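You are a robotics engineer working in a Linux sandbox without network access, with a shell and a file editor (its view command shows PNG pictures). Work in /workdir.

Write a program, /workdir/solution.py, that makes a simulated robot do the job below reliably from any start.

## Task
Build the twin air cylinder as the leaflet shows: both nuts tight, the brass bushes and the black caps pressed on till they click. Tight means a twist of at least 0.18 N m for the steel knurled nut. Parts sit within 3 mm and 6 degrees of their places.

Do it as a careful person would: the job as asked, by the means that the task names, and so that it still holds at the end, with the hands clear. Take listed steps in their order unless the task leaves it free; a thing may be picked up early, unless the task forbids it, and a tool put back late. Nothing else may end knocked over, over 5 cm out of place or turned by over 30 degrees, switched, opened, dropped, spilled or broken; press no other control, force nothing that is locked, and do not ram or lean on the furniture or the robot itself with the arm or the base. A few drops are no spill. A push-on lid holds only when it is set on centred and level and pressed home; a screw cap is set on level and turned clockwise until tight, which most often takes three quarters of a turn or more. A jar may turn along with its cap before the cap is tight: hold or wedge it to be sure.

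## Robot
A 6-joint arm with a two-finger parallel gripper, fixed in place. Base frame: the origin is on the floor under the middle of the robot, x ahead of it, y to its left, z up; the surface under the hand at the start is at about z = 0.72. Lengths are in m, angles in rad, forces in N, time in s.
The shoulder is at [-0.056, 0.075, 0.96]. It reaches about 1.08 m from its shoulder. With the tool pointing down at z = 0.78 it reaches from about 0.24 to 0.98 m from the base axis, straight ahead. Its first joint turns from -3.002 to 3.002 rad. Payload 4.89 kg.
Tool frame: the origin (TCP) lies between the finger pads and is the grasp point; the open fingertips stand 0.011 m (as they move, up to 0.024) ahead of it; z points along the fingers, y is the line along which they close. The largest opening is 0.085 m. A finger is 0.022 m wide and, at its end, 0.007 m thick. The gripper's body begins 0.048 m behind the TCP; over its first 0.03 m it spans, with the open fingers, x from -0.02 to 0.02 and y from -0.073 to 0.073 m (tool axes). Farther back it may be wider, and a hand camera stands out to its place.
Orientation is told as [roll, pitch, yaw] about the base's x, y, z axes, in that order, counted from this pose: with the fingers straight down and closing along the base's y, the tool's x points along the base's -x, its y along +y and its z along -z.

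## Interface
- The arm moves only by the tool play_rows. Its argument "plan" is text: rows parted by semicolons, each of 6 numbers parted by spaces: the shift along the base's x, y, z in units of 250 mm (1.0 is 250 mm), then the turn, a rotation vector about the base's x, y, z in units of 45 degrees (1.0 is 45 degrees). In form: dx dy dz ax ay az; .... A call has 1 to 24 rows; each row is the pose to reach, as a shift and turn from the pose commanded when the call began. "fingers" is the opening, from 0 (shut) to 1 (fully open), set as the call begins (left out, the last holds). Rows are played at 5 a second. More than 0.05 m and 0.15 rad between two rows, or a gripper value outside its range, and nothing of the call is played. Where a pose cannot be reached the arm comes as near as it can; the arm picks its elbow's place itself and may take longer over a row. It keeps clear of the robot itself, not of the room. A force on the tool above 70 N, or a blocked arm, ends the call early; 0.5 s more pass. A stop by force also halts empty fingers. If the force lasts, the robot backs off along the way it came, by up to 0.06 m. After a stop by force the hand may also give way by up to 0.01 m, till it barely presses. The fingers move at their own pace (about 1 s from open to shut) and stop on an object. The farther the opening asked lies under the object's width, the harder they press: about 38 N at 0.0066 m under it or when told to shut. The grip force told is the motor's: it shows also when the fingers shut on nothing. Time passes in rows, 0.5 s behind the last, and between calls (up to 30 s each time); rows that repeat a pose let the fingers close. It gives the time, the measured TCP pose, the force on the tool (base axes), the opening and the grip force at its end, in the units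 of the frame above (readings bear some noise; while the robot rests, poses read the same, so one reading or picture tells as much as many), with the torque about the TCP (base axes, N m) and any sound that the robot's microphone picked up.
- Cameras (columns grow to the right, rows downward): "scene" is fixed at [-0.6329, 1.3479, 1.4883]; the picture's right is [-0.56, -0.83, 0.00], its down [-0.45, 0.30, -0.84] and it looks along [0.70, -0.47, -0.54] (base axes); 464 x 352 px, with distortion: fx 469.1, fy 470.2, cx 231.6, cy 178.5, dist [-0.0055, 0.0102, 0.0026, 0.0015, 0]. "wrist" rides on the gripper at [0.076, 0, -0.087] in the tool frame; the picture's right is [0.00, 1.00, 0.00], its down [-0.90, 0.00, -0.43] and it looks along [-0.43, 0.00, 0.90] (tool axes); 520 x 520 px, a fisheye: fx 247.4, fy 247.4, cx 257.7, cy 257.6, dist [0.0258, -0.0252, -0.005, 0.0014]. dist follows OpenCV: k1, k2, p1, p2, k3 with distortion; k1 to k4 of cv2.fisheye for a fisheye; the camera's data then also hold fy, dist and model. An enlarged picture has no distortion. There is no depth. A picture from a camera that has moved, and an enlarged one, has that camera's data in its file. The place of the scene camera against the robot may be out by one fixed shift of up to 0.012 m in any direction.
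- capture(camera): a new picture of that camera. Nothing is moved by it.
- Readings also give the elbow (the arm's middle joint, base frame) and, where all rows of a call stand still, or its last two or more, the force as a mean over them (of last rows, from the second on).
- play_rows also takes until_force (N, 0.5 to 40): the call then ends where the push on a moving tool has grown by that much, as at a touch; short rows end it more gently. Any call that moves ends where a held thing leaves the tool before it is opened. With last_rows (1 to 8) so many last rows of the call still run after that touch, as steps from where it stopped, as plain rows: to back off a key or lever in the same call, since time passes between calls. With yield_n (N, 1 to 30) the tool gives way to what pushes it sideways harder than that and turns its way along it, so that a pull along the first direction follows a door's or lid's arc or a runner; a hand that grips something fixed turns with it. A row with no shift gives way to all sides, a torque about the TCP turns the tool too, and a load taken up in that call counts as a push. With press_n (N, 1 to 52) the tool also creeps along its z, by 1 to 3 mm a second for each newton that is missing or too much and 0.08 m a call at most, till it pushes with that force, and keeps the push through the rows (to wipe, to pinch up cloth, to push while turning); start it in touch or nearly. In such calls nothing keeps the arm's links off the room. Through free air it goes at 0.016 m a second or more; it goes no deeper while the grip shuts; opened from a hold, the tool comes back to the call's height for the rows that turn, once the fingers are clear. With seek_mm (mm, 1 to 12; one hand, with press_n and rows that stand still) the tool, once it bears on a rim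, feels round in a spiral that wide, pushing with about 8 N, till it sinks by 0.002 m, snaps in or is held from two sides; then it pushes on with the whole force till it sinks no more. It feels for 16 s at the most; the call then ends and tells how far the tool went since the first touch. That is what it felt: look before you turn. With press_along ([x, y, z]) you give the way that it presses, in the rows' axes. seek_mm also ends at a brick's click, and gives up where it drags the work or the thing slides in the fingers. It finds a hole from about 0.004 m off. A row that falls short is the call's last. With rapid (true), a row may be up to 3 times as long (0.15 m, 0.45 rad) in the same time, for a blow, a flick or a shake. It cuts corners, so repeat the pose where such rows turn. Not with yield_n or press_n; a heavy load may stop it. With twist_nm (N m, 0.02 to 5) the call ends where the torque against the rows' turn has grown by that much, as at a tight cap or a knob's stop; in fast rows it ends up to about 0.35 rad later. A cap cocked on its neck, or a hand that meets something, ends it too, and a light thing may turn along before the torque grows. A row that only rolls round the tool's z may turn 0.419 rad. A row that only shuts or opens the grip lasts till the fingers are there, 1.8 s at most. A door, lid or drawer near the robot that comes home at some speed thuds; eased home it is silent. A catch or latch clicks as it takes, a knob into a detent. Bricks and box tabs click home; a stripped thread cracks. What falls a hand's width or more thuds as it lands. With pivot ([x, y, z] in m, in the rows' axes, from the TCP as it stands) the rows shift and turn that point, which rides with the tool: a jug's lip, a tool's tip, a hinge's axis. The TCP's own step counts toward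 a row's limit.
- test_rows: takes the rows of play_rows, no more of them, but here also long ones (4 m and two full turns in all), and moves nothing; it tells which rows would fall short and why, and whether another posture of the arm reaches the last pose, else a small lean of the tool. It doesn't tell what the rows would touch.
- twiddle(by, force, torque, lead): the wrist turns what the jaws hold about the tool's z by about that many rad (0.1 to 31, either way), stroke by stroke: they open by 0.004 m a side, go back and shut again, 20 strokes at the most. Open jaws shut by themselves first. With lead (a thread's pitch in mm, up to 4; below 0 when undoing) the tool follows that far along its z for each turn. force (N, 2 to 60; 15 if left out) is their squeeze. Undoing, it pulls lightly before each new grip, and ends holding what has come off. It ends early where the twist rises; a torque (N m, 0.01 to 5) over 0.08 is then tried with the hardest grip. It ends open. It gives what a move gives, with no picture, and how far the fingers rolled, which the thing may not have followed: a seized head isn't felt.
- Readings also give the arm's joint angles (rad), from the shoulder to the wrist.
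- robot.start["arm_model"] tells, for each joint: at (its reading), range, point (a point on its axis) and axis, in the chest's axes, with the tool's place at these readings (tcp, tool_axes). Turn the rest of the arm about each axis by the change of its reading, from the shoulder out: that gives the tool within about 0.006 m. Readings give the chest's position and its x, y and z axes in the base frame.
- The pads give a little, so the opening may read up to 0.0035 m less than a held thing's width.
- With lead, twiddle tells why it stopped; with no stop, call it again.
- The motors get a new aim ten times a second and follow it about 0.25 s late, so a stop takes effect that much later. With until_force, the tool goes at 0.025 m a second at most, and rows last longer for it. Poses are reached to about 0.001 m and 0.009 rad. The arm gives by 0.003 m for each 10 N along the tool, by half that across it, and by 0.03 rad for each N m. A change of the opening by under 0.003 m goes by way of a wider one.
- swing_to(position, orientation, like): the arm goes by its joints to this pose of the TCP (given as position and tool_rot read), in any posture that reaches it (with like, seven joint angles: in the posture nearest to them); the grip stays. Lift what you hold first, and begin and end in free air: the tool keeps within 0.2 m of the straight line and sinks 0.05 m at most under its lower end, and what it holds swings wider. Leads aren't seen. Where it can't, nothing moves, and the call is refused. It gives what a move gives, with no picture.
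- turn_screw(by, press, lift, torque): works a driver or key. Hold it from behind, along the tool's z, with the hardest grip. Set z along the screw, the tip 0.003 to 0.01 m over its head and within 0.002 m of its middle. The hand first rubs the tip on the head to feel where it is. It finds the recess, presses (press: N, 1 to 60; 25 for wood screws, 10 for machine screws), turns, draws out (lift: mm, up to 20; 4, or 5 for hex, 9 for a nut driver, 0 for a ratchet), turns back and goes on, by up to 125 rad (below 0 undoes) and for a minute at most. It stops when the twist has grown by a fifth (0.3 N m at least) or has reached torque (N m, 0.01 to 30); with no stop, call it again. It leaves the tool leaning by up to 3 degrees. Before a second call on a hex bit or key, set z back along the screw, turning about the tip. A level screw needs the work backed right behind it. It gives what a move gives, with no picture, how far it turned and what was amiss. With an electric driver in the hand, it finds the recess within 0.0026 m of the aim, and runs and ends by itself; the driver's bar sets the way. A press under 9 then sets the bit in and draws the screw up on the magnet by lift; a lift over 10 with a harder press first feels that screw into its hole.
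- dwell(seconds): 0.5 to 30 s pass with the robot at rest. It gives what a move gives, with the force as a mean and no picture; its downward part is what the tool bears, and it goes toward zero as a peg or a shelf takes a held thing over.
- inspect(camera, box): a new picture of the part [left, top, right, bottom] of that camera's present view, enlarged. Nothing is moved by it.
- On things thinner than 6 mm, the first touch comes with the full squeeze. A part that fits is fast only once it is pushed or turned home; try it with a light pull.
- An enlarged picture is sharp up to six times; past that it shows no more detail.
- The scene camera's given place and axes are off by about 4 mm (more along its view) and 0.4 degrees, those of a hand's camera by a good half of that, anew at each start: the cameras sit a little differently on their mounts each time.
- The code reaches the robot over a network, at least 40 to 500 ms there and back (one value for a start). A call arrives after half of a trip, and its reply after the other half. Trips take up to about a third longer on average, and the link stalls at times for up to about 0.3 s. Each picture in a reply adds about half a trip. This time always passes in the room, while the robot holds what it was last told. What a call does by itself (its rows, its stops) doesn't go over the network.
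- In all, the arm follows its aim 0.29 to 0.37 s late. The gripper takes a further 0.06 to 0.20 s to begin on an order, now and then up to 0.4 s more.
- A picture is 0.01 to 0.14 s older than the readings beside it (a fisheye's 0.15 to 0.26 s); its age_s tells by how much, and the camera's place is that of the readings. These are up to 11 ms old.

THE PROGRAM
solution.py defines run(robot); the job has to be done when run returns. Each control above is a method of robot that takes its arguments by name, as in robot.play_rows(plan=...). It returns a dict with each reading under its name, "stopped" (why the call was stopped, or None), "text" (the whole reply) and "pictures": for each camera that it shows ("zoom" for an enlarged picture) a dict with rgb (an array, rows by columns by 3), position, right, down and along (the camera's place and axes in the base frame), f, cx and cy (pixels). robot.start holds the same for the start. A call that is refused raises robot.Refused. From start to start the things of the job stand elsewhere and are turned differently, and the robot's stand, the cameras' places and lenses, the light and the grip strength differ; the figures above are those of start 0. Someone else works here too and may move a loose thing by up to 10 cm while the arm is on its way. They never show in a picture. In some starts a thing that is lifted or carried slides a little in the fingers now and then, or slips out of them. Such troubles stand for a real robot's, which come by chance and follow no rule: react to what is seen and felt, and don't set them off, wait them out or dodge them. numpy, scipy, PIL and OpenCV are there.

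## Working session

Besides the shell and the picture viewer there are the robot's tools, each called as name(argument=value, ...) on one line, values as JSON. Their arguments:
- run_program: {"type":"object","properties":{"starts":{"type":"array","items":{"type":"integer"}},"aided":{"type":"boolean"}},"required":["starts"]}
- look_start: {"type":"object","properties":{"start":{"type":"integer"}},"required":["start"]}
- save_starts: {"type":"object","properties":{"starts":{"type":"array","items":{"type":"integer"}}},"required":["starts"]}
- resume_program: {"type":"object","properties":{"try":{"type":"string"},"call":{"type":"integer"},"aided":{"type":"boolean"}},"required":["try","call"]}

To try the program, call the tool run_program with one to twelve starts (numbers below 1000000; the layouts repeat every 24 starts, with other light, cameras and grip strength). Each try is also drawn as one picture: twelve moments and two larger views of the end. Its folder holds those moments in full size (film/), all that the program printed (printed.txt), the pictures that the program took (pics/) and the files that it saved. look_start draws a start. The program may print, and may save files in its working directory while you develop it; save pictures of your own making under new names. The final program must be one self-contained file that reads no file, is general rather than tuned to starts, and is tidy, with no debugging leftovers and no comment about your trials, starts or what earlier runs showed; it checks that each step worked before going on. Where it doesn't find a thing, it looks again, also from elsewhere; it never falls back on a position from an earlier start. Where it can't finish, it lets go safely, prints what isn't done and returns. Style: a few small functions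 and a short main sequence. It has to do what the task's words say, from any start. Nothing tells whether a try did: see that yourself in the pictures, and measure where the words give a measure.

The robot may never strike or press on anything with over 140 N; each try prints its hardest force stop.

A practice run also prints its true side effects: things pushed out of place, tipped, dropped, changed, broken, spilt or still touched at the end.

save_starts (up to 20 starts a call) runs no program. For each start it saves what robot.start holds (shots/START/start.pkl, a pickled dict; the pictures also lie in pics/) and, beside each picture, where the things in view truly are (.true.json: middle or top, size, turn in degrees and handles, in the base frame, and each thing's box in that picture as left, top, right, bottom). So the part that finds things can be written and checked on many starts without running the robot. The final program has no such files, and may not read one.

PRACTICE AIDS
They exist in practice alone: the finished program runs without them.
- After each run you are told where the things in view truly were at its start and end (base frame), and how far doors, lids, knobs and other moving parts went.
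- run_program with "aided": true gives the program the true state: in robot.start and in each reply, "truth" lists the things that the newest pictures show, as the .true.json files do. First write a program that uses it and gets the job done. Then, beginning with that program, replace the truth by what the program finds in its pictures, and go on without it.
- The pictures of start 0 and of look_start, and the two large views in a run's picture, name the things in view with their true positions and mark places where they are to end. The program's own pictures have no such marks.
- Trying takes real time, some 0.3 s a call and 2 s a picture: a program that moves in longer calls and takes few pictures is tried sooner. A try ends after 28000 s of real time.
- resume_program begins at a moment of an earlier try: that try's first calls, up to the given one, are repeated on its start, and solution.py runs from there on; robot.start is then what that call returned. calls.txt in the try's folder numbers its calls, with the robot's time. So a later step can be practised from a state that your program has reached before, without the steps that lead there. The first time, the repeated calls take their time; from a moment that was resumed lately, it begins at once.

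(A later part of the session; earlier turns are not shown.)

```bash
cd /workdir && cat src/b_vision.py
```

```text
# ---------------------------------------------------------------- pictures

def camera_pose(picture):
    axes = np.array([picture["right"], picture["down"], picture["along"]]).T
    return frame(1000 * np.array(picture["position"]), Rotation.from_matrix(axes).as_rotvec())


def sample(image, pixels):
    """The image's values at the pixels (an array of rows of points), 0 outside it."""
    return cv2.remap(image, np.clip(pixels, -9, 9999).astype(np.float32), None, cv2.INTER_LINEAR)


def edge_field(image):
    """Each pixel's edge direction as a doubled angle: length 1 on an edge, near 0 on a plain face."""
    dx, dy = (cv2.Scharr(image, cv2.CV_32F, *order, scale=1 / 32) for order in ((1, 0), (0, 1)))
    power = (dx * dx + dy * dy).sum(2)
    grain = max(1.0, 9 * np.percentile(power[power > 1e-4], 35)) if power.max() > 1e-4 else 1.0
    return np.dstack([(dx * dx - dy * dy).sum(2), 2 * (dx * dy).sum(2)]) / (power + grain)[..., None], grain


def doubled(normals):
    return np.stack([normals[..., 0] ** 2 - normals[..., 1] ** 2, 2 * normals[..., 0] * normals[..., 1]], -1)


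class View:
    """A picture with its camera's pose and the solids (shape, pose) of the hand that may hide things."""

    def __init__(self, picture, pose, screens=()):
        self.picture, self.pose, self.screens = picture, pose, list(screens)
        self.rgb = np.asarray(picture["rgb"], np.float32)
        self.size = np.array(self.rgb.shape[1::-1])
        if picture.get("model") == "fisheye":
            self.size[1] = picture["cy"] + 0.15 * picture["f"]      # the fingers fill the rest
        self.image = cv2.GaussianBlur(16 * np.sqrt(self.rgb + 10), (0, 0), 0.8)
        self.field, grain = edge_field(self.image)
        self.grain = np.sqrt(grain)

    def project(self, points):
        return project(self.picture, apply(inv(self.pose), points))

    def scale(self, point):
        """Pixels for each mm at that point."""
        return norm(self.project(point + self.pose[:3, 0]) - self.project(point))

    def shows(self, points):
        pixels = self.project(points)
        inside = ((pixels > 3) & (pixels < self.size - 4)).all(-1)
        return inside & (unit(points - self.pose[:3, 3]) @ self.pose[:3, 2] > 0.52)

    def edges(self, thing, others=()):
        """The thing's edge points and directions, in its own frame, that this view should show."""
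        eye = self.pose[:3, 3]
        points, directions = thing.shape.edges(apply(inv(thing.pose), eye))
        placed = apply(thing.pose, points)
        seen = self.shows(placed)
        for shape, pose in self.screens + [(other.shape, other.pose) for other in others if other is not thing]:
            if seen.any():
                seen[seen] = ~shape.hides(apply(inv(pose), placed[seen]), apply(inv(pose), eye))
        return points[seen], directions[seen]

    def share_of(self, colour, points):
        """The share of the points that are seen in that colour."""
        red, green, blue = sample(self.rgb, self.project(points)[None])[0].T + 4
        grey = (blue > 0.7 * red) & (blue < 1.5 * red)
        dark = green < 0.58 * np.percentile(self.rgb[::8, ::8, 1], 75)
        tests = {"any": True, "red": red > 1.7 * green, "blue": blue > 1.6 * red, "brass": blue < 0.68 * red,
                 "shaded brass": blue < 0.58 * red, "grey": grey, "black": grey & dark, "pale": grey & ~dark}
        return np.mean(tests[colour])

    def has_colour(self, thing):
        points = thing.shape.skin
        upper = points[points[:, 2] > 0.5 * thing.height] * (0.8, 0.8, 1)
        return self.share_of(thing.kind.colour, apply(thing.pose, upper)) > 0.45

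    def trace(self, points, directions):
        """The pixels of edge points and the normals of their edges."""
        pixels = self.project(points)
        return pixels, unit(self.project(points + 0.1 * directions) - pixels)[..., ::-1] * (1, -1)

    def nearest_edges(self, pixels, normals, span):
        """How far along each normal a true edge lies, and how much to trust it (0 for none)."""
        steps = np.arange(-np.ceil(span) - 1, np.ceil(span) + 1.1, 0.5)
        across = pixels[:, None] + normals[:, None] * steps[:, None]
        along = (normals[:, ::-1] * (1, -1))[:, None]
        profile = sum(sample(self.image, across + k * along) for k in (-1.5, 0, 1.5)) / 3
        slope = norm(profile[:, 2:] - profile[:, :-2], axis=2)
        before, here, after = slope[:, :-2], slope[:, 1:-1], slope[:, 2:]
        aligned = (sample(self.field, across[:, 2:-2]) * doubled(normals)[:, None]).sum(2) > 0.4
        merit = ((here > before) & (here >= after) & aligned) * np.sqrt(here) * np.exp(-2 * (steps[2:-2] / span) ** 2)
        best = np.arange(len(pixels)), merit.argmax(1)
        bend = np.minimum(before[best] - 2 * here[best] + after[best], -1e-6)
        offsets = steps[2:-2][best[1]] + np.clip(0.25 * (before[best] - after[best]) / bend, -0.3, 0.3)
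        return offsets, (merit[best] > 0) * np.minimum(here[best] / (5 * self.grain), 1)


def project(lens, points):
    """The pixels of points given in the camera's frame."""
    flat = points[..., :2] / np.maximum(points[..., 2:], 1.0)
    radius = np.maximum(norm(flat, axis=-1, keepdims=True), 1e-9)
    if lens.get("model") == "fisheye":
        angle = np.arctan(radius)
        flat = flat * angle * np.polyval([*lens["dist"][::-1], 1], angle ** 2) / radius
    elif "dist" in lens:
        flat = flat * (1 + lens["dist"][0] * radius ** 2 + lens["dist"][1] * radius ** 4)
    return flat * (lens["f"], lens.get("fy", lens["f"])) + (lens["cx"], lens["cy"])


def nudge(twist):
    """A shift (first three numbers) and a turn (last three)."""
    return frame(twist[:3], twist[3:])


def edge_equations(view, pose, edges, span, movers):
    """Linear equations for small twists, in the movers' axes, that bring model edges onto true ones."""
    points, directions = apply(pose, edges[0]), edges[1] @ pose[:3, :3].T
    pixels, normals = view.trace(points, directions)
    reach = max(2.0, span * view.scale(points.mean(0)))
    offsets, trust = view.nearest_edges(pixels, normals, reach)
    slopes = [((view.project(apply(about(mover, nudge(twist)), points)) - pixels) * normals).sum(1) / 1e-4
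              for mover in movers for twist in 1e-4 * np.eye(6)]
    return np.transpose(slopes), offsets, trust, np.full(len(points), reach / 4)


def solve(equations, give, so_far=0):
    """Robust least squares, with the equations that it meets; give tells how far each unknown may stray."""
    slopes, offsets, trust, tolerance = (np.concatenate(column) for column in zip(*equations))
    slopes, change = slopes * give, np.zeros(len(give))
    for softness in (4, 2, 1, 1, 1):
        weight = trust / (1 + ((offsets - slopes @ change) / (softness * tolerance)) ** 2) / (2 * tolerance) ** 2
        change = np.linalg.solve((slopes.T * weight) @ slopes + np.eye(len(give)),
                                 (slopes.T * weight) @ offsets - so_far / np.maximum(give, 1e-9))
    return change * give, (trust > 0) & (abs(offsets - slopes @ change) < 2 * tolerance)


def snap(view, pose, edges, axes, slack):
    """The best few of a grid of poses, within the slack along and about each of the axes."""
    points, directions = (column[::1 + len(column) // 200] for column in edges)
    arms = [norm(np.cross(apply(inv(axes) @ pose, points), axis), axis=1) for axis in np.eye(3)]
    lever, scale = np.r_[1, 1, 1, np.percentile(arms, 80, axis=1)], view.scale(apply(pose, points.mean(0)))
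    step = max(0.6, 1.2 / scale)
    while np.prod(2 * np.floor(slack * lever / step) + 1) > 3000:
        step *= 1.15
    grid = np.array(list(product(*(range(-most, most + 1) for most in np.int32(slack * lever / step)))))
    poses = about(axes, np.array([nudge(twist) for twist in grid * step / lever])) @ pose
    turns = poses[:, :3, :3].transpose(0, 2, 1)
    pixels, normals = view.trace(points @ turns + poses[:, None, :3, 3], directions @ turns)
    field = cv2.GaussianBlur(view.field, (0, 0), 0.45 * step * scale)
    order = np.argsort(-(sample(field, pixels) * doubled(normals)).sum((1, 2)))
    for _ in range(8):
        if len(order):
            yield poses[order[0]]
            order = order[abs(grid[order] - grid[order[0]]).max(1) > max(1, 1.5 / step)]


def refine(view, pose, edges, axes, give):
    """The share of the edges that are really there, and the pose that fits them best."""
    total = np.zeros(6)
    for span in (1.5, 0.8, 0.4, 0.3):
        twist, found = solve([edge_equations(view, pose, edges, span, [axes])], give, total)
        pose, total = about(axes, nudge(twist)) @ pose, total + twist
    points = apply(pose, edges[0])
    patches = np.round(view.project(points) / view.scale(points.mean(0)) / 4) @ (1, 1j)
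    return (found.mean() + len(set(patches[found])) / len(set(patches))) / 2, pose


def locate(thing, view, slack, others=(), axes=None, enough=0.58):
    """Corrects the thing's pose. Returns the share of its edges found: 0 for too few, None if it is hidden."""
    axes, slack = frame(thing.middle) if axes is None else axes, np.array(slack, float)
    edges = view.edges(thing, others)
    if len(edges[0]) < 20:
        return None
    share, pose = refine(view, thing.pose, edges, axes, slack)
    for start in snap(view, thing.pose, edges, axes, slack):
        edges = view.edges(Thing(thing.kind, start), [other for other in others if other is not thing])
        if len(edges[0]) >= 20:
            rival = refine(view, start, edges, axes, slack)
            share, pose = rival if rival[0] > share + 0.03 else (share, pose)
        if not 0.35 < share < 0.8:
            break
    if share < enough:
        return 0
    thing.pose = pose
    return share


def rough_mount(thing, views, others, reach):
    """The twists of the thing and of the camera that explain where each view by itself shows the thing."""
    seen = [Thing(thing.kind, thing.pose) for _ in views]
    shares = [locate(each, view, (reach, reach, reach / 2, 0, 0, 0.02), others, enough=0) or 0 for each, view in zip(seen, views)]
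    equations = [(np.c_[thing.pose[:3, :3], view.pose[:3, :3]], (each.pose - thing.pose)[:3, 3], [share ** 4] * 3, [0.3] * 3)
                 for each, view, share in zip(seen, views, shares)]
    return np.c_[solve(equations, np.repeat((10, 4), 3))[0].reshape(2, 3), np.zeros((2, 3))].ravel()


def fit_mount(thing, views, others):
    """Refines a standing thing's pose together with the camera's; returns the camera's correction."""
    correction, total = np.eye(4), np.zeros(12)
    give = np.array([20, 20, 20, 0, 0, 0.05, 4, 4, 4, 0.01, 0.01, 0.01])
    for span in (14, 5, 1.5, 1, 0.7, 0.5, 0.4, 0.4):
        if span > 2:
            twists = rough_mount(thing, views, others, span)
        else:
            twists, _ = solve([edge_equations(view, thing.pose, view.edges(thing, others), span, [thing.pose, view.pose])
                               for view in views], give, total)
        thing.pose, correction = thing.pose @ nudge(twists[:6]), correction @ inv(nudge(twists[6:]))
        total += twists
        for view in views:
            view.pose = view.pose @ inv(nudge(twists[6:]))
    return correction


class Chart:
    """A picture redrawn from straight above, level by level, to search for outlines."""

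    def __init__(self, view, middle, radius):
        self.view, self.middle, self.radius, self.levels = view, middle, radius, {}

    def level(self, cell, height):
        if (cell, height) not in self.levels:
            spots = lattice(self.middle + height * UP, self.radius, 8 * cell)
            pixels, shown = (cv2.resize(np.float32(values), None, fx=8, fy=8)
                             for values in (self.view.project(spots), self.view.shows(spots)))
            self.levels[cell, height] = edge_field(sample(self.view.image, pixels))[0] * (shown > 0.99)[..., None]
        return self.levels[cell, height]

    def match(self, cell, points, directions):
        """How well these edges fit at each place."""
        size = round(2 * self.radius / cell)
        total = np.zeros((size, size), np.float32)
        for (x, y, z), normal in zip(np.int32(np.round(points / cell)), unit(directions[:, 1::-1] * (1, -1))):
            window = self.level(cell, z * cell)[max(0, y):size + min(0, y), max(0, x):size + min(0, x)]
            total[max(0, -y):size - max(0, y), max(0, -x):size - max(0, x)] += cv2.transform(window, doubled(normal)[None])
        return total / len(points)

    def guesses(self, kind, rest):
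        """Where a thing of this kind may be that rests this way, likeliest first."""
        points, directions = kind.shape.edges(apply(inv(rest), 600 * UP))
        outline = apply(rest, points)[:, :2]
        span = norm(outline, axis=1).max()
        cell = 1.5 if span < 50 else 3 if span < 150 else 6
        chosen = np.flatnonzero(abs(directions @ rest[2, :3]) < 0.9)
        chosen = np.sort(chosen[np.unique(np.round(outline[chosen] / cell), axis=0, return_index=True)[1]])
        points, directions = (column[chosen[::1 + len(chosen) // 80]] for column in (points, directions))
        sweep = 0.01 if Thing(kind, rest).same_all_round else np.pi if abs(rest[2, 2]) > 0.9 else 2 * np.pi
        poses = [spin(yaw) @ rest for yaw in np.arange(0, sweep, 1.6 * cell / span)]
        best, which = 0, 0
        for index, pose in enumerate(poses):
            score = self.match(cell, apply(pose, points), directions @ pose[:3, :3].T)
            best, which = np.maximum(best, score), np.where(score > best, index, which)
        peaks = (best > (0.3 if kind is LEAFLET else 0.48)) & (best == cv2.dilate(best, np.ones((15, 15))))
        found = sorted(zip(best[peaks], lattice(self.middle, self.radius, cell)[peaks], which[peaks]), key=lambda peak: -peak[0])
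        return [(score, Thing(kind, frame(place) @ poses[index])) for score, place, index in found]
```

```bash
cd /workdir && cat src/c_arm.py src/d_bench.py
```

```text
# ---------------------------------------------------------------- the arm

class Linkage:
    """The arm's links, to tell beforehand whether a pose is reached and where the links then are."""

    def __init__(self, start):
        model = start["arm_model"]
        point, axis = 1000 * np.array(model["point"]), np.array(model["axis"])
        self.shoulder = 1000 * np.array(start["chest position"]) + point[0]
        self.upper = norm(np.cross(point[3] - point[1], axis[1]))
        self.fore = norm(np.cross(point[4] - point[3], axis[1]))
        self.side = (point[5] - point[0]) @ axis[1]
        self.wrist = abs((point[6] - point[5]) @ axis[5])
        self.hand = (1000 * np.array(model["tcp"]) - point[5]) @ axis[6]

    def solve(self, pose):
        """The reach to spare, the first and last joints' angles and the links as (end, end, radius)."""
        centre = pose[:3, 3] - self.hand * pose[:3, 2]
        x, y, _ = centre - self.shoulder
        pan = np.arctan2(y, x) - np.arcsin(min(1, self.side / np.hypot(x, y)))
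        ahead, left = spin(pan)[:3, :2].T
        link = unit(np.cross(pose[:3, 2], left))
        roll = np.arctan2(pose[:3, 1] @ link, -pose[:3, 0] @ link)
        wrist = centre - self.wrist * link - self.side * left
        span = wrist - self.shoulder
        bend = (self.upper ** 2 + span @ span - self.fore ** 2) / (2 * self.upper * norm(span))
        rise = np.arctan2(span[2], span @ ahead) + np.arccos(np.clip(bend, -1, 1))
        elbow = self.shoulder + self.upper * (np.cos(rise) * ahead + np.sin(rise) * UP)
        aside = self.side * left
        links = [(self.shoulder + aside, elbow + aside, 60), (elbow + aside, elbow, 70),
                 (elbow, wrist + 20 * unit(wrist - elbow), 50), (wrist - 20 * left, wrist + aside, 54),
                 (wrist + aside - 20 * link, centre, 54), (centre - 20 * pose[:3, 2], centre + 80 * pose[:3, 2], 52)]
        return min(self.upper + self.fore - norm(span), span @ ahead - 150), pan, roll, links

    def roll(self, pose):
        return self.solve(pose)[2]

    def drawn_in(self, pose, spare):
        """The pose, shifted toward the robot as far as is needed to have that much reach to spare."""
        inward = unit((self.shoulder - pose[:3, 3]) * (1, 1, 0))
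        shifted = (frame(distance * inward) @ pose for distance in range(0, 500, 5))
        return next((nearer for nearer in shifted if self.solve(nearer)[0] > spare), pose)

    def climb(self, pose, height):
        """Poses from this one upward, along the edge of the reach where need be."""
        return [pose] + [self.drawn_in(raised(pose, rise), 5) for rise in spaced(0, max(0, height), 32)[1:]]

    def through(self, corners, step=40):
        return [pose for start, end in zip(corners, corners[1:]) if not np.allclose(start, end)
                for pose in self.between(start, end, step)]

    def between(self, start, end, step=40):
        """Poses along the straight way, turning the way that the last joint allows."""
        ends = []
        for pose in (start, end):
            _, pan, roll, _ = self.solve(pose)
            yaw = pan - roll + wrapped(heading(pose @ DOWNWARD) - pan + roll)
            ends.append(np.r_[pose[:3, 3], turn_between(spin(yaw) @ DOWNWARD, pose), yaw])
        change = ends[1] - ends[0]
        count = int(max(norm(change[:3]) / step, (norm(change[3:6]) + abs(change[6])) / 0.14)) + 1
        return [frame(row[:3], row[3:6]) @ spin(row[6]) @ DOWNWARD for row in np.linspace(*ends, count + 1)[1:]]


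class Arm:
    """The robot's controls. It keeps the measured pose and the commanded one (the aim)."""

    def __init__(self, robot):
        self.robot, self.links = robot, Linkage(robot.start)
        self.lens = robot.start["pictures"]["wrist"]
        self.clicked = False
        self.note(robot.start)
        self.mount = inv(self.pose) @ camera_pose(self.lens)
        self.told_axes = self.mount[:3, :3]

    def note(self, reply, goal=None):
        """Takes in a reply; tells whether the move ended at the push or twist that it was to end at."""
        turn = Rotation.from_euler("xyz", reply["tool_rot"]).as_rotvec()
        self.pose = self.aim = frame(1000 * np.array(reply["position"]), turn) @ DOWNWARD
        self.opening, self.joints = 1000 * reply["grip_width"], reply["joint angles"]
        self.force, self.twist = np.array(reply.get("mean force", reply["wrist_force"])), reply["torque"][2]
        heard, stopped = str(reply.get("heard")), reply.get("stopped")
        self.clicked = "pop" not in heard and (self.clicked or "snap" in heard or "click" in heard)
        if stopped and not any(word in stopped for word in ("asked", "sank", "snap")):
            raise Trouble(stopped)
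        if not stopped and goal is not None and norm((goal - self.pose)[:3, 3]) < 5:
            self.aim = goal
        return bool(stopped)

    def play(self, poses, opening=None, **options):
        if opening is not None:
            options["fingers"] = float(np.clip(opening / 85, 0, 1))
        for first in range(0, len(poses), 24):
            batch = poses[first:first + 24]
            if first and self.aim is not poses[first - 1]:
                self.move(poses[first - 1])
            rows = [np.r_[(pose - self.aim)[:3, 3] / 250, turn_between(self.aim, pose) / (np.pi / 4)] for pose in batch]
            plan = "; ".join(" ".join(f"{number:.6f}" for number in row) for row in rows)
            if self.note(self.robot.play_rows(plan=plan, **options), None if "press_n" in options else batch[-1]):
                return True
        return False

    def move(self, pose, step=40, **options):
        return self.play(self.links.between(self.aim, pose, step), **options)

    def lift(self, height):
        self.move(raised(self.aim, height), 14)

    def settle(self, pose):
        """Takes up a pose that is close by, whatever the aim was before."""
        angles = Rotation.from_matrix((pose @ DOWNWARD)[:3, :3]).as_euler("xyz")
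        self.note(self.robot.swing_to(position=(pose[:3, 3] / 1000).tolist(), orientation=angles.tolist(),
                                      like=self.joints), pose)

    def lower(self, pose, force=7):
        """Moves slowly to the pose; tells whether it got there without meeting anything."""
        self.play([self.aim] * 3)
        free = self.force
        for _ in range(5):
            if not self.move(pose, 5, until_force=force):
                return True
            self.play([raised(self.aim, -1)] * 4)
            if norm(self.force - free) > 1.5:
                break
        return False

    def grip(self, opening):
        self.play([self.aim], opening)

    def press(self, force, rows, **options):
        """Pushes down; returns how far the tool sank."""
        before = self.pose
        self.play([self.aim] * rows, press_n=force, press_along=[0, 0, -1], **options)
        return (before - self.pose)[2, 3]

    def look(self, points=None, margin=8):
        """A picture of the hand's camera, enlarged around the points if some are given."""
        if points is None:
            picture = self.robot.capture(camera="wrist")["pictures"]["wrist"]
        else:
            size = min(self.lens["rgb"].shape[:2])
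            pixels = np.clip(project(self.lens, apply(inv(self.pose @ self.mount), points)), 0, size)
            half = np.clip(np.ptp(pixels, axis=0).max() / 2 + margin, size / 12, size / 3)
            middle = np.clip((pixels.min(0) + pixels.max(0)) / 2, half, size - half)
            box = np.r_[middle - half, middle + half].round().tolist()
            picture = self.robot.inspect(camera="wrist", box=box)["pictures"]["zoom"]
        self.pose = self.pose.copy()
        self.pose[:3, :3] = camera_pose(picture)[:3, :3] @ self.told_axes.T
        return View(picture, self.pose @ self.mount, [(hand_shape(round(self.opening) + 1), self.pose)])


# ---------------------------------------------------------------- the bench

class Bench:
    """What is known of the things on the table, and what the hand holds."""

    def __init__(self, robot):
        self.arm = Arm(robot)
        self.table = 720.0
        self.leaflet, self.base, self.rack = Thing(LEAFLET), Thing(BASE), Thing(RACK)
        self.parts = [Thing(kind, seat=seat) for kind in PARTS for seat in kind.seats]
        self.held = self.hold = self.width = None       # the thing in the hand, its pose there and its width
        picture = robot.start["pictures"]["scene"]
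        self.scene = View(picture, camera_pose(picture))
        along, eye = self.scene.pose[:3, 2:].T
        self.centre = eye + along * (self.table - eye[2]) / along[2]
        self.footprints = [self.centre]

    def all(self, kind):
        return [part for part in self.parts if part.kind is kind]

    def known(self, but=None):
        return [thing for thing in (self.leaflet, self.base, self.rack, *self.parts) if thing.known and thing is not but]

    def loose(self):
        return [thing for thing in (self.base, self.rack, *self.parts) if not thing.fitted and thing is not self.held]

    def missing(self):
        return [thing for thing in self.loose() if not thing.known]

    def face(self, thing):
        """What the thing is seen by: the base is hidden once the head is on."""
        head = self.all(HEAD)[0]
        return head if thing is self.base and head.fitted else thing

    def obstacles(self, but=None):
        return np.vstack([np.zeros((0, 3))] + [thing.skin for thing in self.known(but)])

    def seat(self, part):
        return self.base.pose @ frame((part.seat, 0, part.kind.level))

    def on_guide(self, part):
        return part.known and part.upright and apart(part.pose, self.seat(part)) < 6

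    def put(self, thing, pose, known=True):
        """Notes where the thing is; what is fitted goes with the base."""
        thing.pose, thing.known, thing.propped = pose, known, False
        for part in self.parts:
            if part.fitted:
                part.pose, part.known = self.seat(part), self.base.known

    def on_table(self, place):
        """Whether the place lies well between things that were seen to stand on the table."""
        outline = cv2.convexHull(np.float32(np.vstack(self.footprints)[:, :2]))
        return cv2.pointPolygonTest(outline, tuple(map(float, place[:2])), True) > 25

    def room(self, tools, opening, obstacles, least=0, loaded=False):
        """The smallest gap that arm, hand and load keep at these tool poses; negative out of reach."""
        hand, room = hand_shape(round(opening)), 30
        for tool in tools:
            spare, _, roll, links = self.arm.links.solve(tool)
            heights = apply(tool, hand.corners)[:, 2] - self.table
            if spare < 4 or abs(roll) > 2.92 or heights.min() < 1.5:
                return -99
            near = obstacles[norm(obstacles - apply(tool, (0, 0, -40)), axis=1) < 210]
            gaps = [hand.gap(apply(inv(tool), near)), heights[hand.corners[:, 2] < -30] - 5]
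            gaps += [link_gap(link, obstacles, self.table) - 12 for link in links]
            if loaded:
                gaps.append(self.held.bulk.gap(apply(inv(tool @ self.hold), near)))
            room = np.hstack(gaps).min(initial=room)
            if room < least:
                break
        return room

    def lowest(self, tool):
        """The height over the table of the fingertips or of what they hold."""
        load = apply(tool @ self.hold, self.held.bulk.skin)[:, 2] if self.held else []
        return np.min(load, initial=tool[2, 3] - 28) - self.table

    def way(self, goal, opening):
        """The three legs of a clear way: up, across and down to the goal."""
        links, obstacles, ends = self.arm.links, self.obstacles(self.held), (self.arm.aim, goal)

        def room(tools, least):
            return self.room(tools, opening, obstacles, least, bool(self.held))

        first, last = (room([end], -99) - 1 for end in ends)
        for wanted, height, spare in product((11, 5, 0.5), range(105, 380, 20), (6, 50, 110)):
            up, down = (links.climb(end, height - self.lowest(end)) for end in ends)
            across = [up[-1], links.drawn_in(up[-1], spare), links.drawn_in(down[-1], spare), down[-1]]
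            legs = ((across, wanted), (down, min(wanted, last)), (up, min(wanted, first)))
            if all(room(links.through(leg, 16), least) >= least for leg, least in legs):
                return up, across, down[::-1]
        raise Trouble("there is no clear way for the arm")

    def travel(self, goal, opening=None):
        legs = self.way(goal, max(opening or 0, self.arm.opening))
        self.arm.play([pose for leg in legs for pose in self.arm.links.through(leg) + leg[-1:]], opening)
        self.check_hold()

    def holding(self):
        return bool(self.held) and abs(self.arm.opening - self.width) < 4

    def hangs_askew(self):
        """Whether the fingers, in free air, still have the thing, though not as they took it."""
        self.arm.play([self.arm.aim])
        clear = norm(self.obstacles(self.held) - apply(self.arm.pose, PADS), axis=1).min() > 20
        return clear and self.arm.opening > 5 and self.lowest(self.arm.pose) > 15

    def check_hold(self):
        if self.held and not self.holding():
            raise Trouble(f"the {self.held.kind.name} is not in the fingers")

    def look(self, points=None, margin=8):
        view = self.arm.look(points, margin)
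        if self.held:
            self.held.pose = self.arm.pose @ self.hold
        return view

    def check(self, thing, slack):
        """Looks whether the thing is about where it should be, and corrects its pose."""
        return locate(thing, self.look(thing.skin, 14), slack, self.known())


def link_gap(link, obstacles, table):
    start, end, radius = link
    low = min(start[2], end[2]) - radius
    offsets = obstacles[obstacles[:, 2] > low - 45] - start
    along = np.clip(offsets @ (end - start) / norm(end - start) ** 2, 0, 1)
    return (norm(offsets - along[:, None] * (end - start), axis=1) - radius).min(initial=low - table)


# ---------------------------------------------------------------- finding things

def slack_on_table(thing, distance):
    turn = 0 if thing.same_all_round else 2 * distance / thing.length
    return distance, distance, *((3, 0.05, 0.05) if thing.propped else (0, 0, 0)), turn


def find_leaflet(bench):
    guesses = Chart(bench.scene, bench.centre, 816).guesses(LEAFLET, frame(turn=(np.pi / 3, 0, 0)))
    guesses = [guess for _, guess in guesses if norm(guess.pose[:3, 3] - bench.centre) < 560][:6]
    if guesses:
        best = max(guesses, key=lambda guess: locate(guess, bench.scene, slack_on_table(guess, 12), enough=0) or 0)
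        bench.put(bench.leaflet, best.pose)


def vantage(bench, place, yaw):
    """The tool pose with the camera high over the place."""
    links = bench.arm.links
    over = frame(np.r_[place[:2], bench.table + 350], (bearing(place - links.shoulder) + yaw) * UP)
    return links.drawn_in(over @ DOWNWARD @ frame((-bench.arm.mount[0, 3], 0, 0)), 25)


def vantages(bench):
    """Two passes over the table, along different arcs round the robot."""
    shoulder = bench.arm.links.shoulder
    middle = bearing(bench.centre - shoulder)
    side = 1 if wrapped(bearing(bench.arm.pose[:3, 3] - shoulder) - middle) > 0 else -1
    for radius, yaw, angles in ((740, 1.57, np.linspace(0.6, -0.6, 5)), (620, -1.57, np.linspace(-0.8, 0.8, 6)),
                                (860, -2.4, np.linspace(0.7, -0.7, 6))):
        for angle in angles:
            yield vantage(bench, shoulder + apply(spin(middle + side * angle), (radius, 0, 0)), yaw)


def wanted_as(bench, guess):
    """The missing thing that the guess may be."""
    return next((thing for thing in bench.missing() if bench.face(thing).kind is guess.kind), None)


def is_new(bench, guess, view):
    """Whether a thing of this kind is missing, and no known thing explains what is seen there."""
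    eye, (foot, top) = view.pose[:3, 3], guess.heights
    crown = np.r_[guess.middle[:2], top - 3]
    behind = eye + (crown - eye) * (eye[2] - foot - 1) / (eye[2] - crown[2]) + ring(0, 7, 0, 6)[0]
    return wanted_as(bench, guess) and not any(
        (thing.shape.gap(apply(inv(thing.pose), [crown, guess.middle, *guess.skin])) < -4).any()
        or thing.shape.hides(apply(inv(thing.pose), behind), apply(inv(thing.pose), eye)).mean() > 0.4
        for thing in bench.known())


def likeness(bench, guess, view):
    enough = 0.66 if guess.same_all_round else 0.76 if guess.round or guess.propped else 0.56
    share = locate(guess, view, slack_on_table(guess, 6), bench.known(), enough=enough)
    plain = share and len(view.edges(guess, bench.known())[0]) > 0.75 * len(view.edges(guess)[0])
    return share - 0.1 * guess.propped if plain and view.shows(guess.skin).all() and view.has_colour(guess) else 0


def adopt(bench, guess, view):
    thing = wanted_as(bench, guess)
    pose = guess.pose if thing.kind is guess.kind else raised(guess.pose, -guess.kind.level)
    if thing is bench.base and thing.pose is not None and pose[:3, 0] @ thing.pose[:3, 0] < 0:
        pose = pose @ spin(np.pi)
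    bench.put(thing, pose)
    thing.view, thing.propped = view, guess.propped


def proppings(bench, guess, eye):
    """Poses with one end raised in which a long part that lies there would look much the same."""
    along, ray = guess.pose[:3, 2 if guess.round else 0], eye - guess.middle
    if wanted_as(bench, guess).kind in PARTS and guess.length > 80 and abs(along[2]) < 0.5:
        for rise in (-42, -18, 18, 42):
            pose = about(frame(guess.middle), frame(turn=np.cross(along, UP) * rise / guess.length)) @ guess.pose
            sunk = guess.heights[0] - Thing(guess.kind, pose).heights[0]
            yield Thing(guess.kind, frame(ray * sunk / ray[2]) @ pose, propped=True)


def guesses_in(bench, wide, fallen):
    """Where the missing things may be, the plates and the likeliest first."""
    table = Chart(wide, np.r_[wide.pose[:2, 3], bench.table], 408)
    tops = {top: Chart(wide, apply(top.pose, top.shape.corners[-1] * UP), 168)
            for top in bench.known() if fallen and top.kind in (BASE, RACK, HEAD)}
    found = []
    for kind, height in {(face.kind, face.kind.level * face.fitted) for face in map(bench.face, bench.missing())}:
        for rest in ways_to_rest(kind, fallen and not height) if fallen or kind is not ROD else []:
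            found += table.guesses(kind, raised(rest, height))
            found += [(score, guess) for top, chart in tops.items() for score, guess in chart.guesses(kind, rest)
                      if kind in PARTS and top.shape.gap(apply(inv(top.pose), guess.middle) * (1, 1, 0)) < 6]
    found.sort(key=lambda pair: pair[1].round - pair[0])
    guesses = [guess for _, guess in found if wide.has_colour(guess)]
    return [each for guess in guesses for each in (guess, *proppings(bench, guess, wide.pose[:3, 3]))] if fallen else guesses


def review(bench, wide):
    """Corrects the leaflet's pose, and forgets the loose things that are seen not to be in their places."""
    if bench.leaflet.known and wide.shows(bench.leaflet.skin).mean() > 0.3:
        locate(bench.leaflet, wide, (36, 36, 0, 0, 0, 0.04))
    for thing in bench.loose():
        face = bench.face(thing)
        if thing.known and apart(thing.pose, wide.pose) < 250 and wide.shows(face.skin).all():
            if locate(Thing(face.kind, face.pose), wide, slack_on_table(face, 12), bench.known(face), enough=0.4) == 0:
                bench.put(thing, thing.pose, known=False)


def scan(bench, fallen):
    """Takes a wide picture, then a close one of each place where a missing thing may be."""
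    wide = bench.look()
    review(bench, wide)
    guesses = guesses_in(bench, wide, fallen)
    while guesses:
        first = guesses.pop(0)
        if is_new(bench, first, wide):
            view = bench.look(first.skin)
            batch = [first] + [guess for guess in guesses if (first.round or guess.kind is first.kind)
                               and view.shows(guess.skin).all() and is_new(bench, guess, wide)]
            shares = {guess: likeness(bench, guess, view) for guess in batch}
            for guess in sorted(batch, key=shares.get, reverse=True):
                if shares[guess] and is_new(bench, guess, view):
                    adopt(bench, guess, view)
            guesses = [guess for guess in guesses if guess not in batch]
    scan_rack(bench, wide)


def scan_rack(bench, wide):
    for hole in RACK_HOLES if bench.rack.known else ():
        guess = Thing(ROD, bench.rack.pose @ frame((hole, 0, 5)))
        taken = any(rod.known and apart(rod.pose, guess.pose) < 20 for rod in bench.all(ROD))
        if wanted_as(bench, guess) and not taken and wide.shows(guess.skin).all():
            view = bench.look(guess.skin)
            if locate(guess, view, (3, 3, 0, 0, 0, 0), bench.known(), enough=0.5):
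                adopt(bench, guess, view)


def confirm(bench, thing):
    """Looks from elsewhere at a part that seems to lie off the known table: it may be something on the floor."""
    if thing.kind in PARTS and not bench.on_table(thing.middle):
        bench.travel(vantage(bench, thing.middle, 2.4))
        thing.known = bench.check(thing, slack_on_table(thing, 8)) != 0


def search(bench, near=None, needed=None):
    """Looks for what is missing, first near the place given. Low parts that are not needed yet may stay hidden."""
    close_by = [] if near is None else [vantage(bench, near + (shift, shift, 0), yaw)
                                        for shift, yaw in ((0, 1.57), (60, 0.3), (-60, -1.57))]
    for count, pose in enumerate(close_by + list(vantages(bench))):
        sought, fallen = bench.missing(), near is not None or count > 10
        if sought or not (count or bench.held):
            bench.travel(pose, None if bench.held else 85)
            scan(bench, fallen)
            for thing in (thing for thing in sought if thing.known):
                if fallen:
                    confirm(bench, thing)
                else:
                    bench.footprints.append(thing.skin)
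    if any(thing is needed or thing.height > 50 for thing in bench.missing()):
        raise NotFound("not found: " + ", ".join(thing.kind.name for thing in bench.missing()))


def calibrate(bench):
    """Looks at the base from several sides to learn how the camera sits and how high the table is."""
    arm, base, obstacles, views = bench.arm, bench.base, bench.obstacles(), []
    for yaw, lean, aside, distance in ((2.2, 0, 60, 190), (1.0, 0.35, 0, 210), (-0.2, 0, -60, 190),
                                       (-1.2, -0.3, 0, 220), (-2.1, 0, 0, 190)):
        facing = frame(base.pose[:3, 3], (bearing(base.pose[:3, 3]) + yaw) * UP) @ tilt(lean) @ DOWNWARD
        poses = (arm.links.drawn_in(facing @ frame((0, aside, -distance - more)), 15 + more / 2) for more in range(0, 160, 30))
        pose = next((pose for pose in poses if bench.room([pose], 85, obstacles) > 18), None)
        if pose is not None:
            bench.travel(pose, 85)
            views.append(bench.look(base.skin))
            if not locate(Thing(BASE, base.pose), views[-1], (9, 9, 4, 0, 0, 0.04), bench.known(base), enough=0.4):
                raise Lost(base)
    correction, share = fit_mount(base, views, bench.known())
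    if share < 0.4:
        raise Lost(base)
    arm.mount, rise = arm.mount @ correction, base.pose[2, 3] - bench.table
    bench.table += rise
    for thing in bench.known(base):
        thing.pose = raised(thing.pose, rise)
        if thing.view:
            corrected = View(thing.view.picture, thing.view.pose @ correction)
            locate(thing, corrected, slack_on_table(thing, 8), bench.known(), enough=0.45)
```

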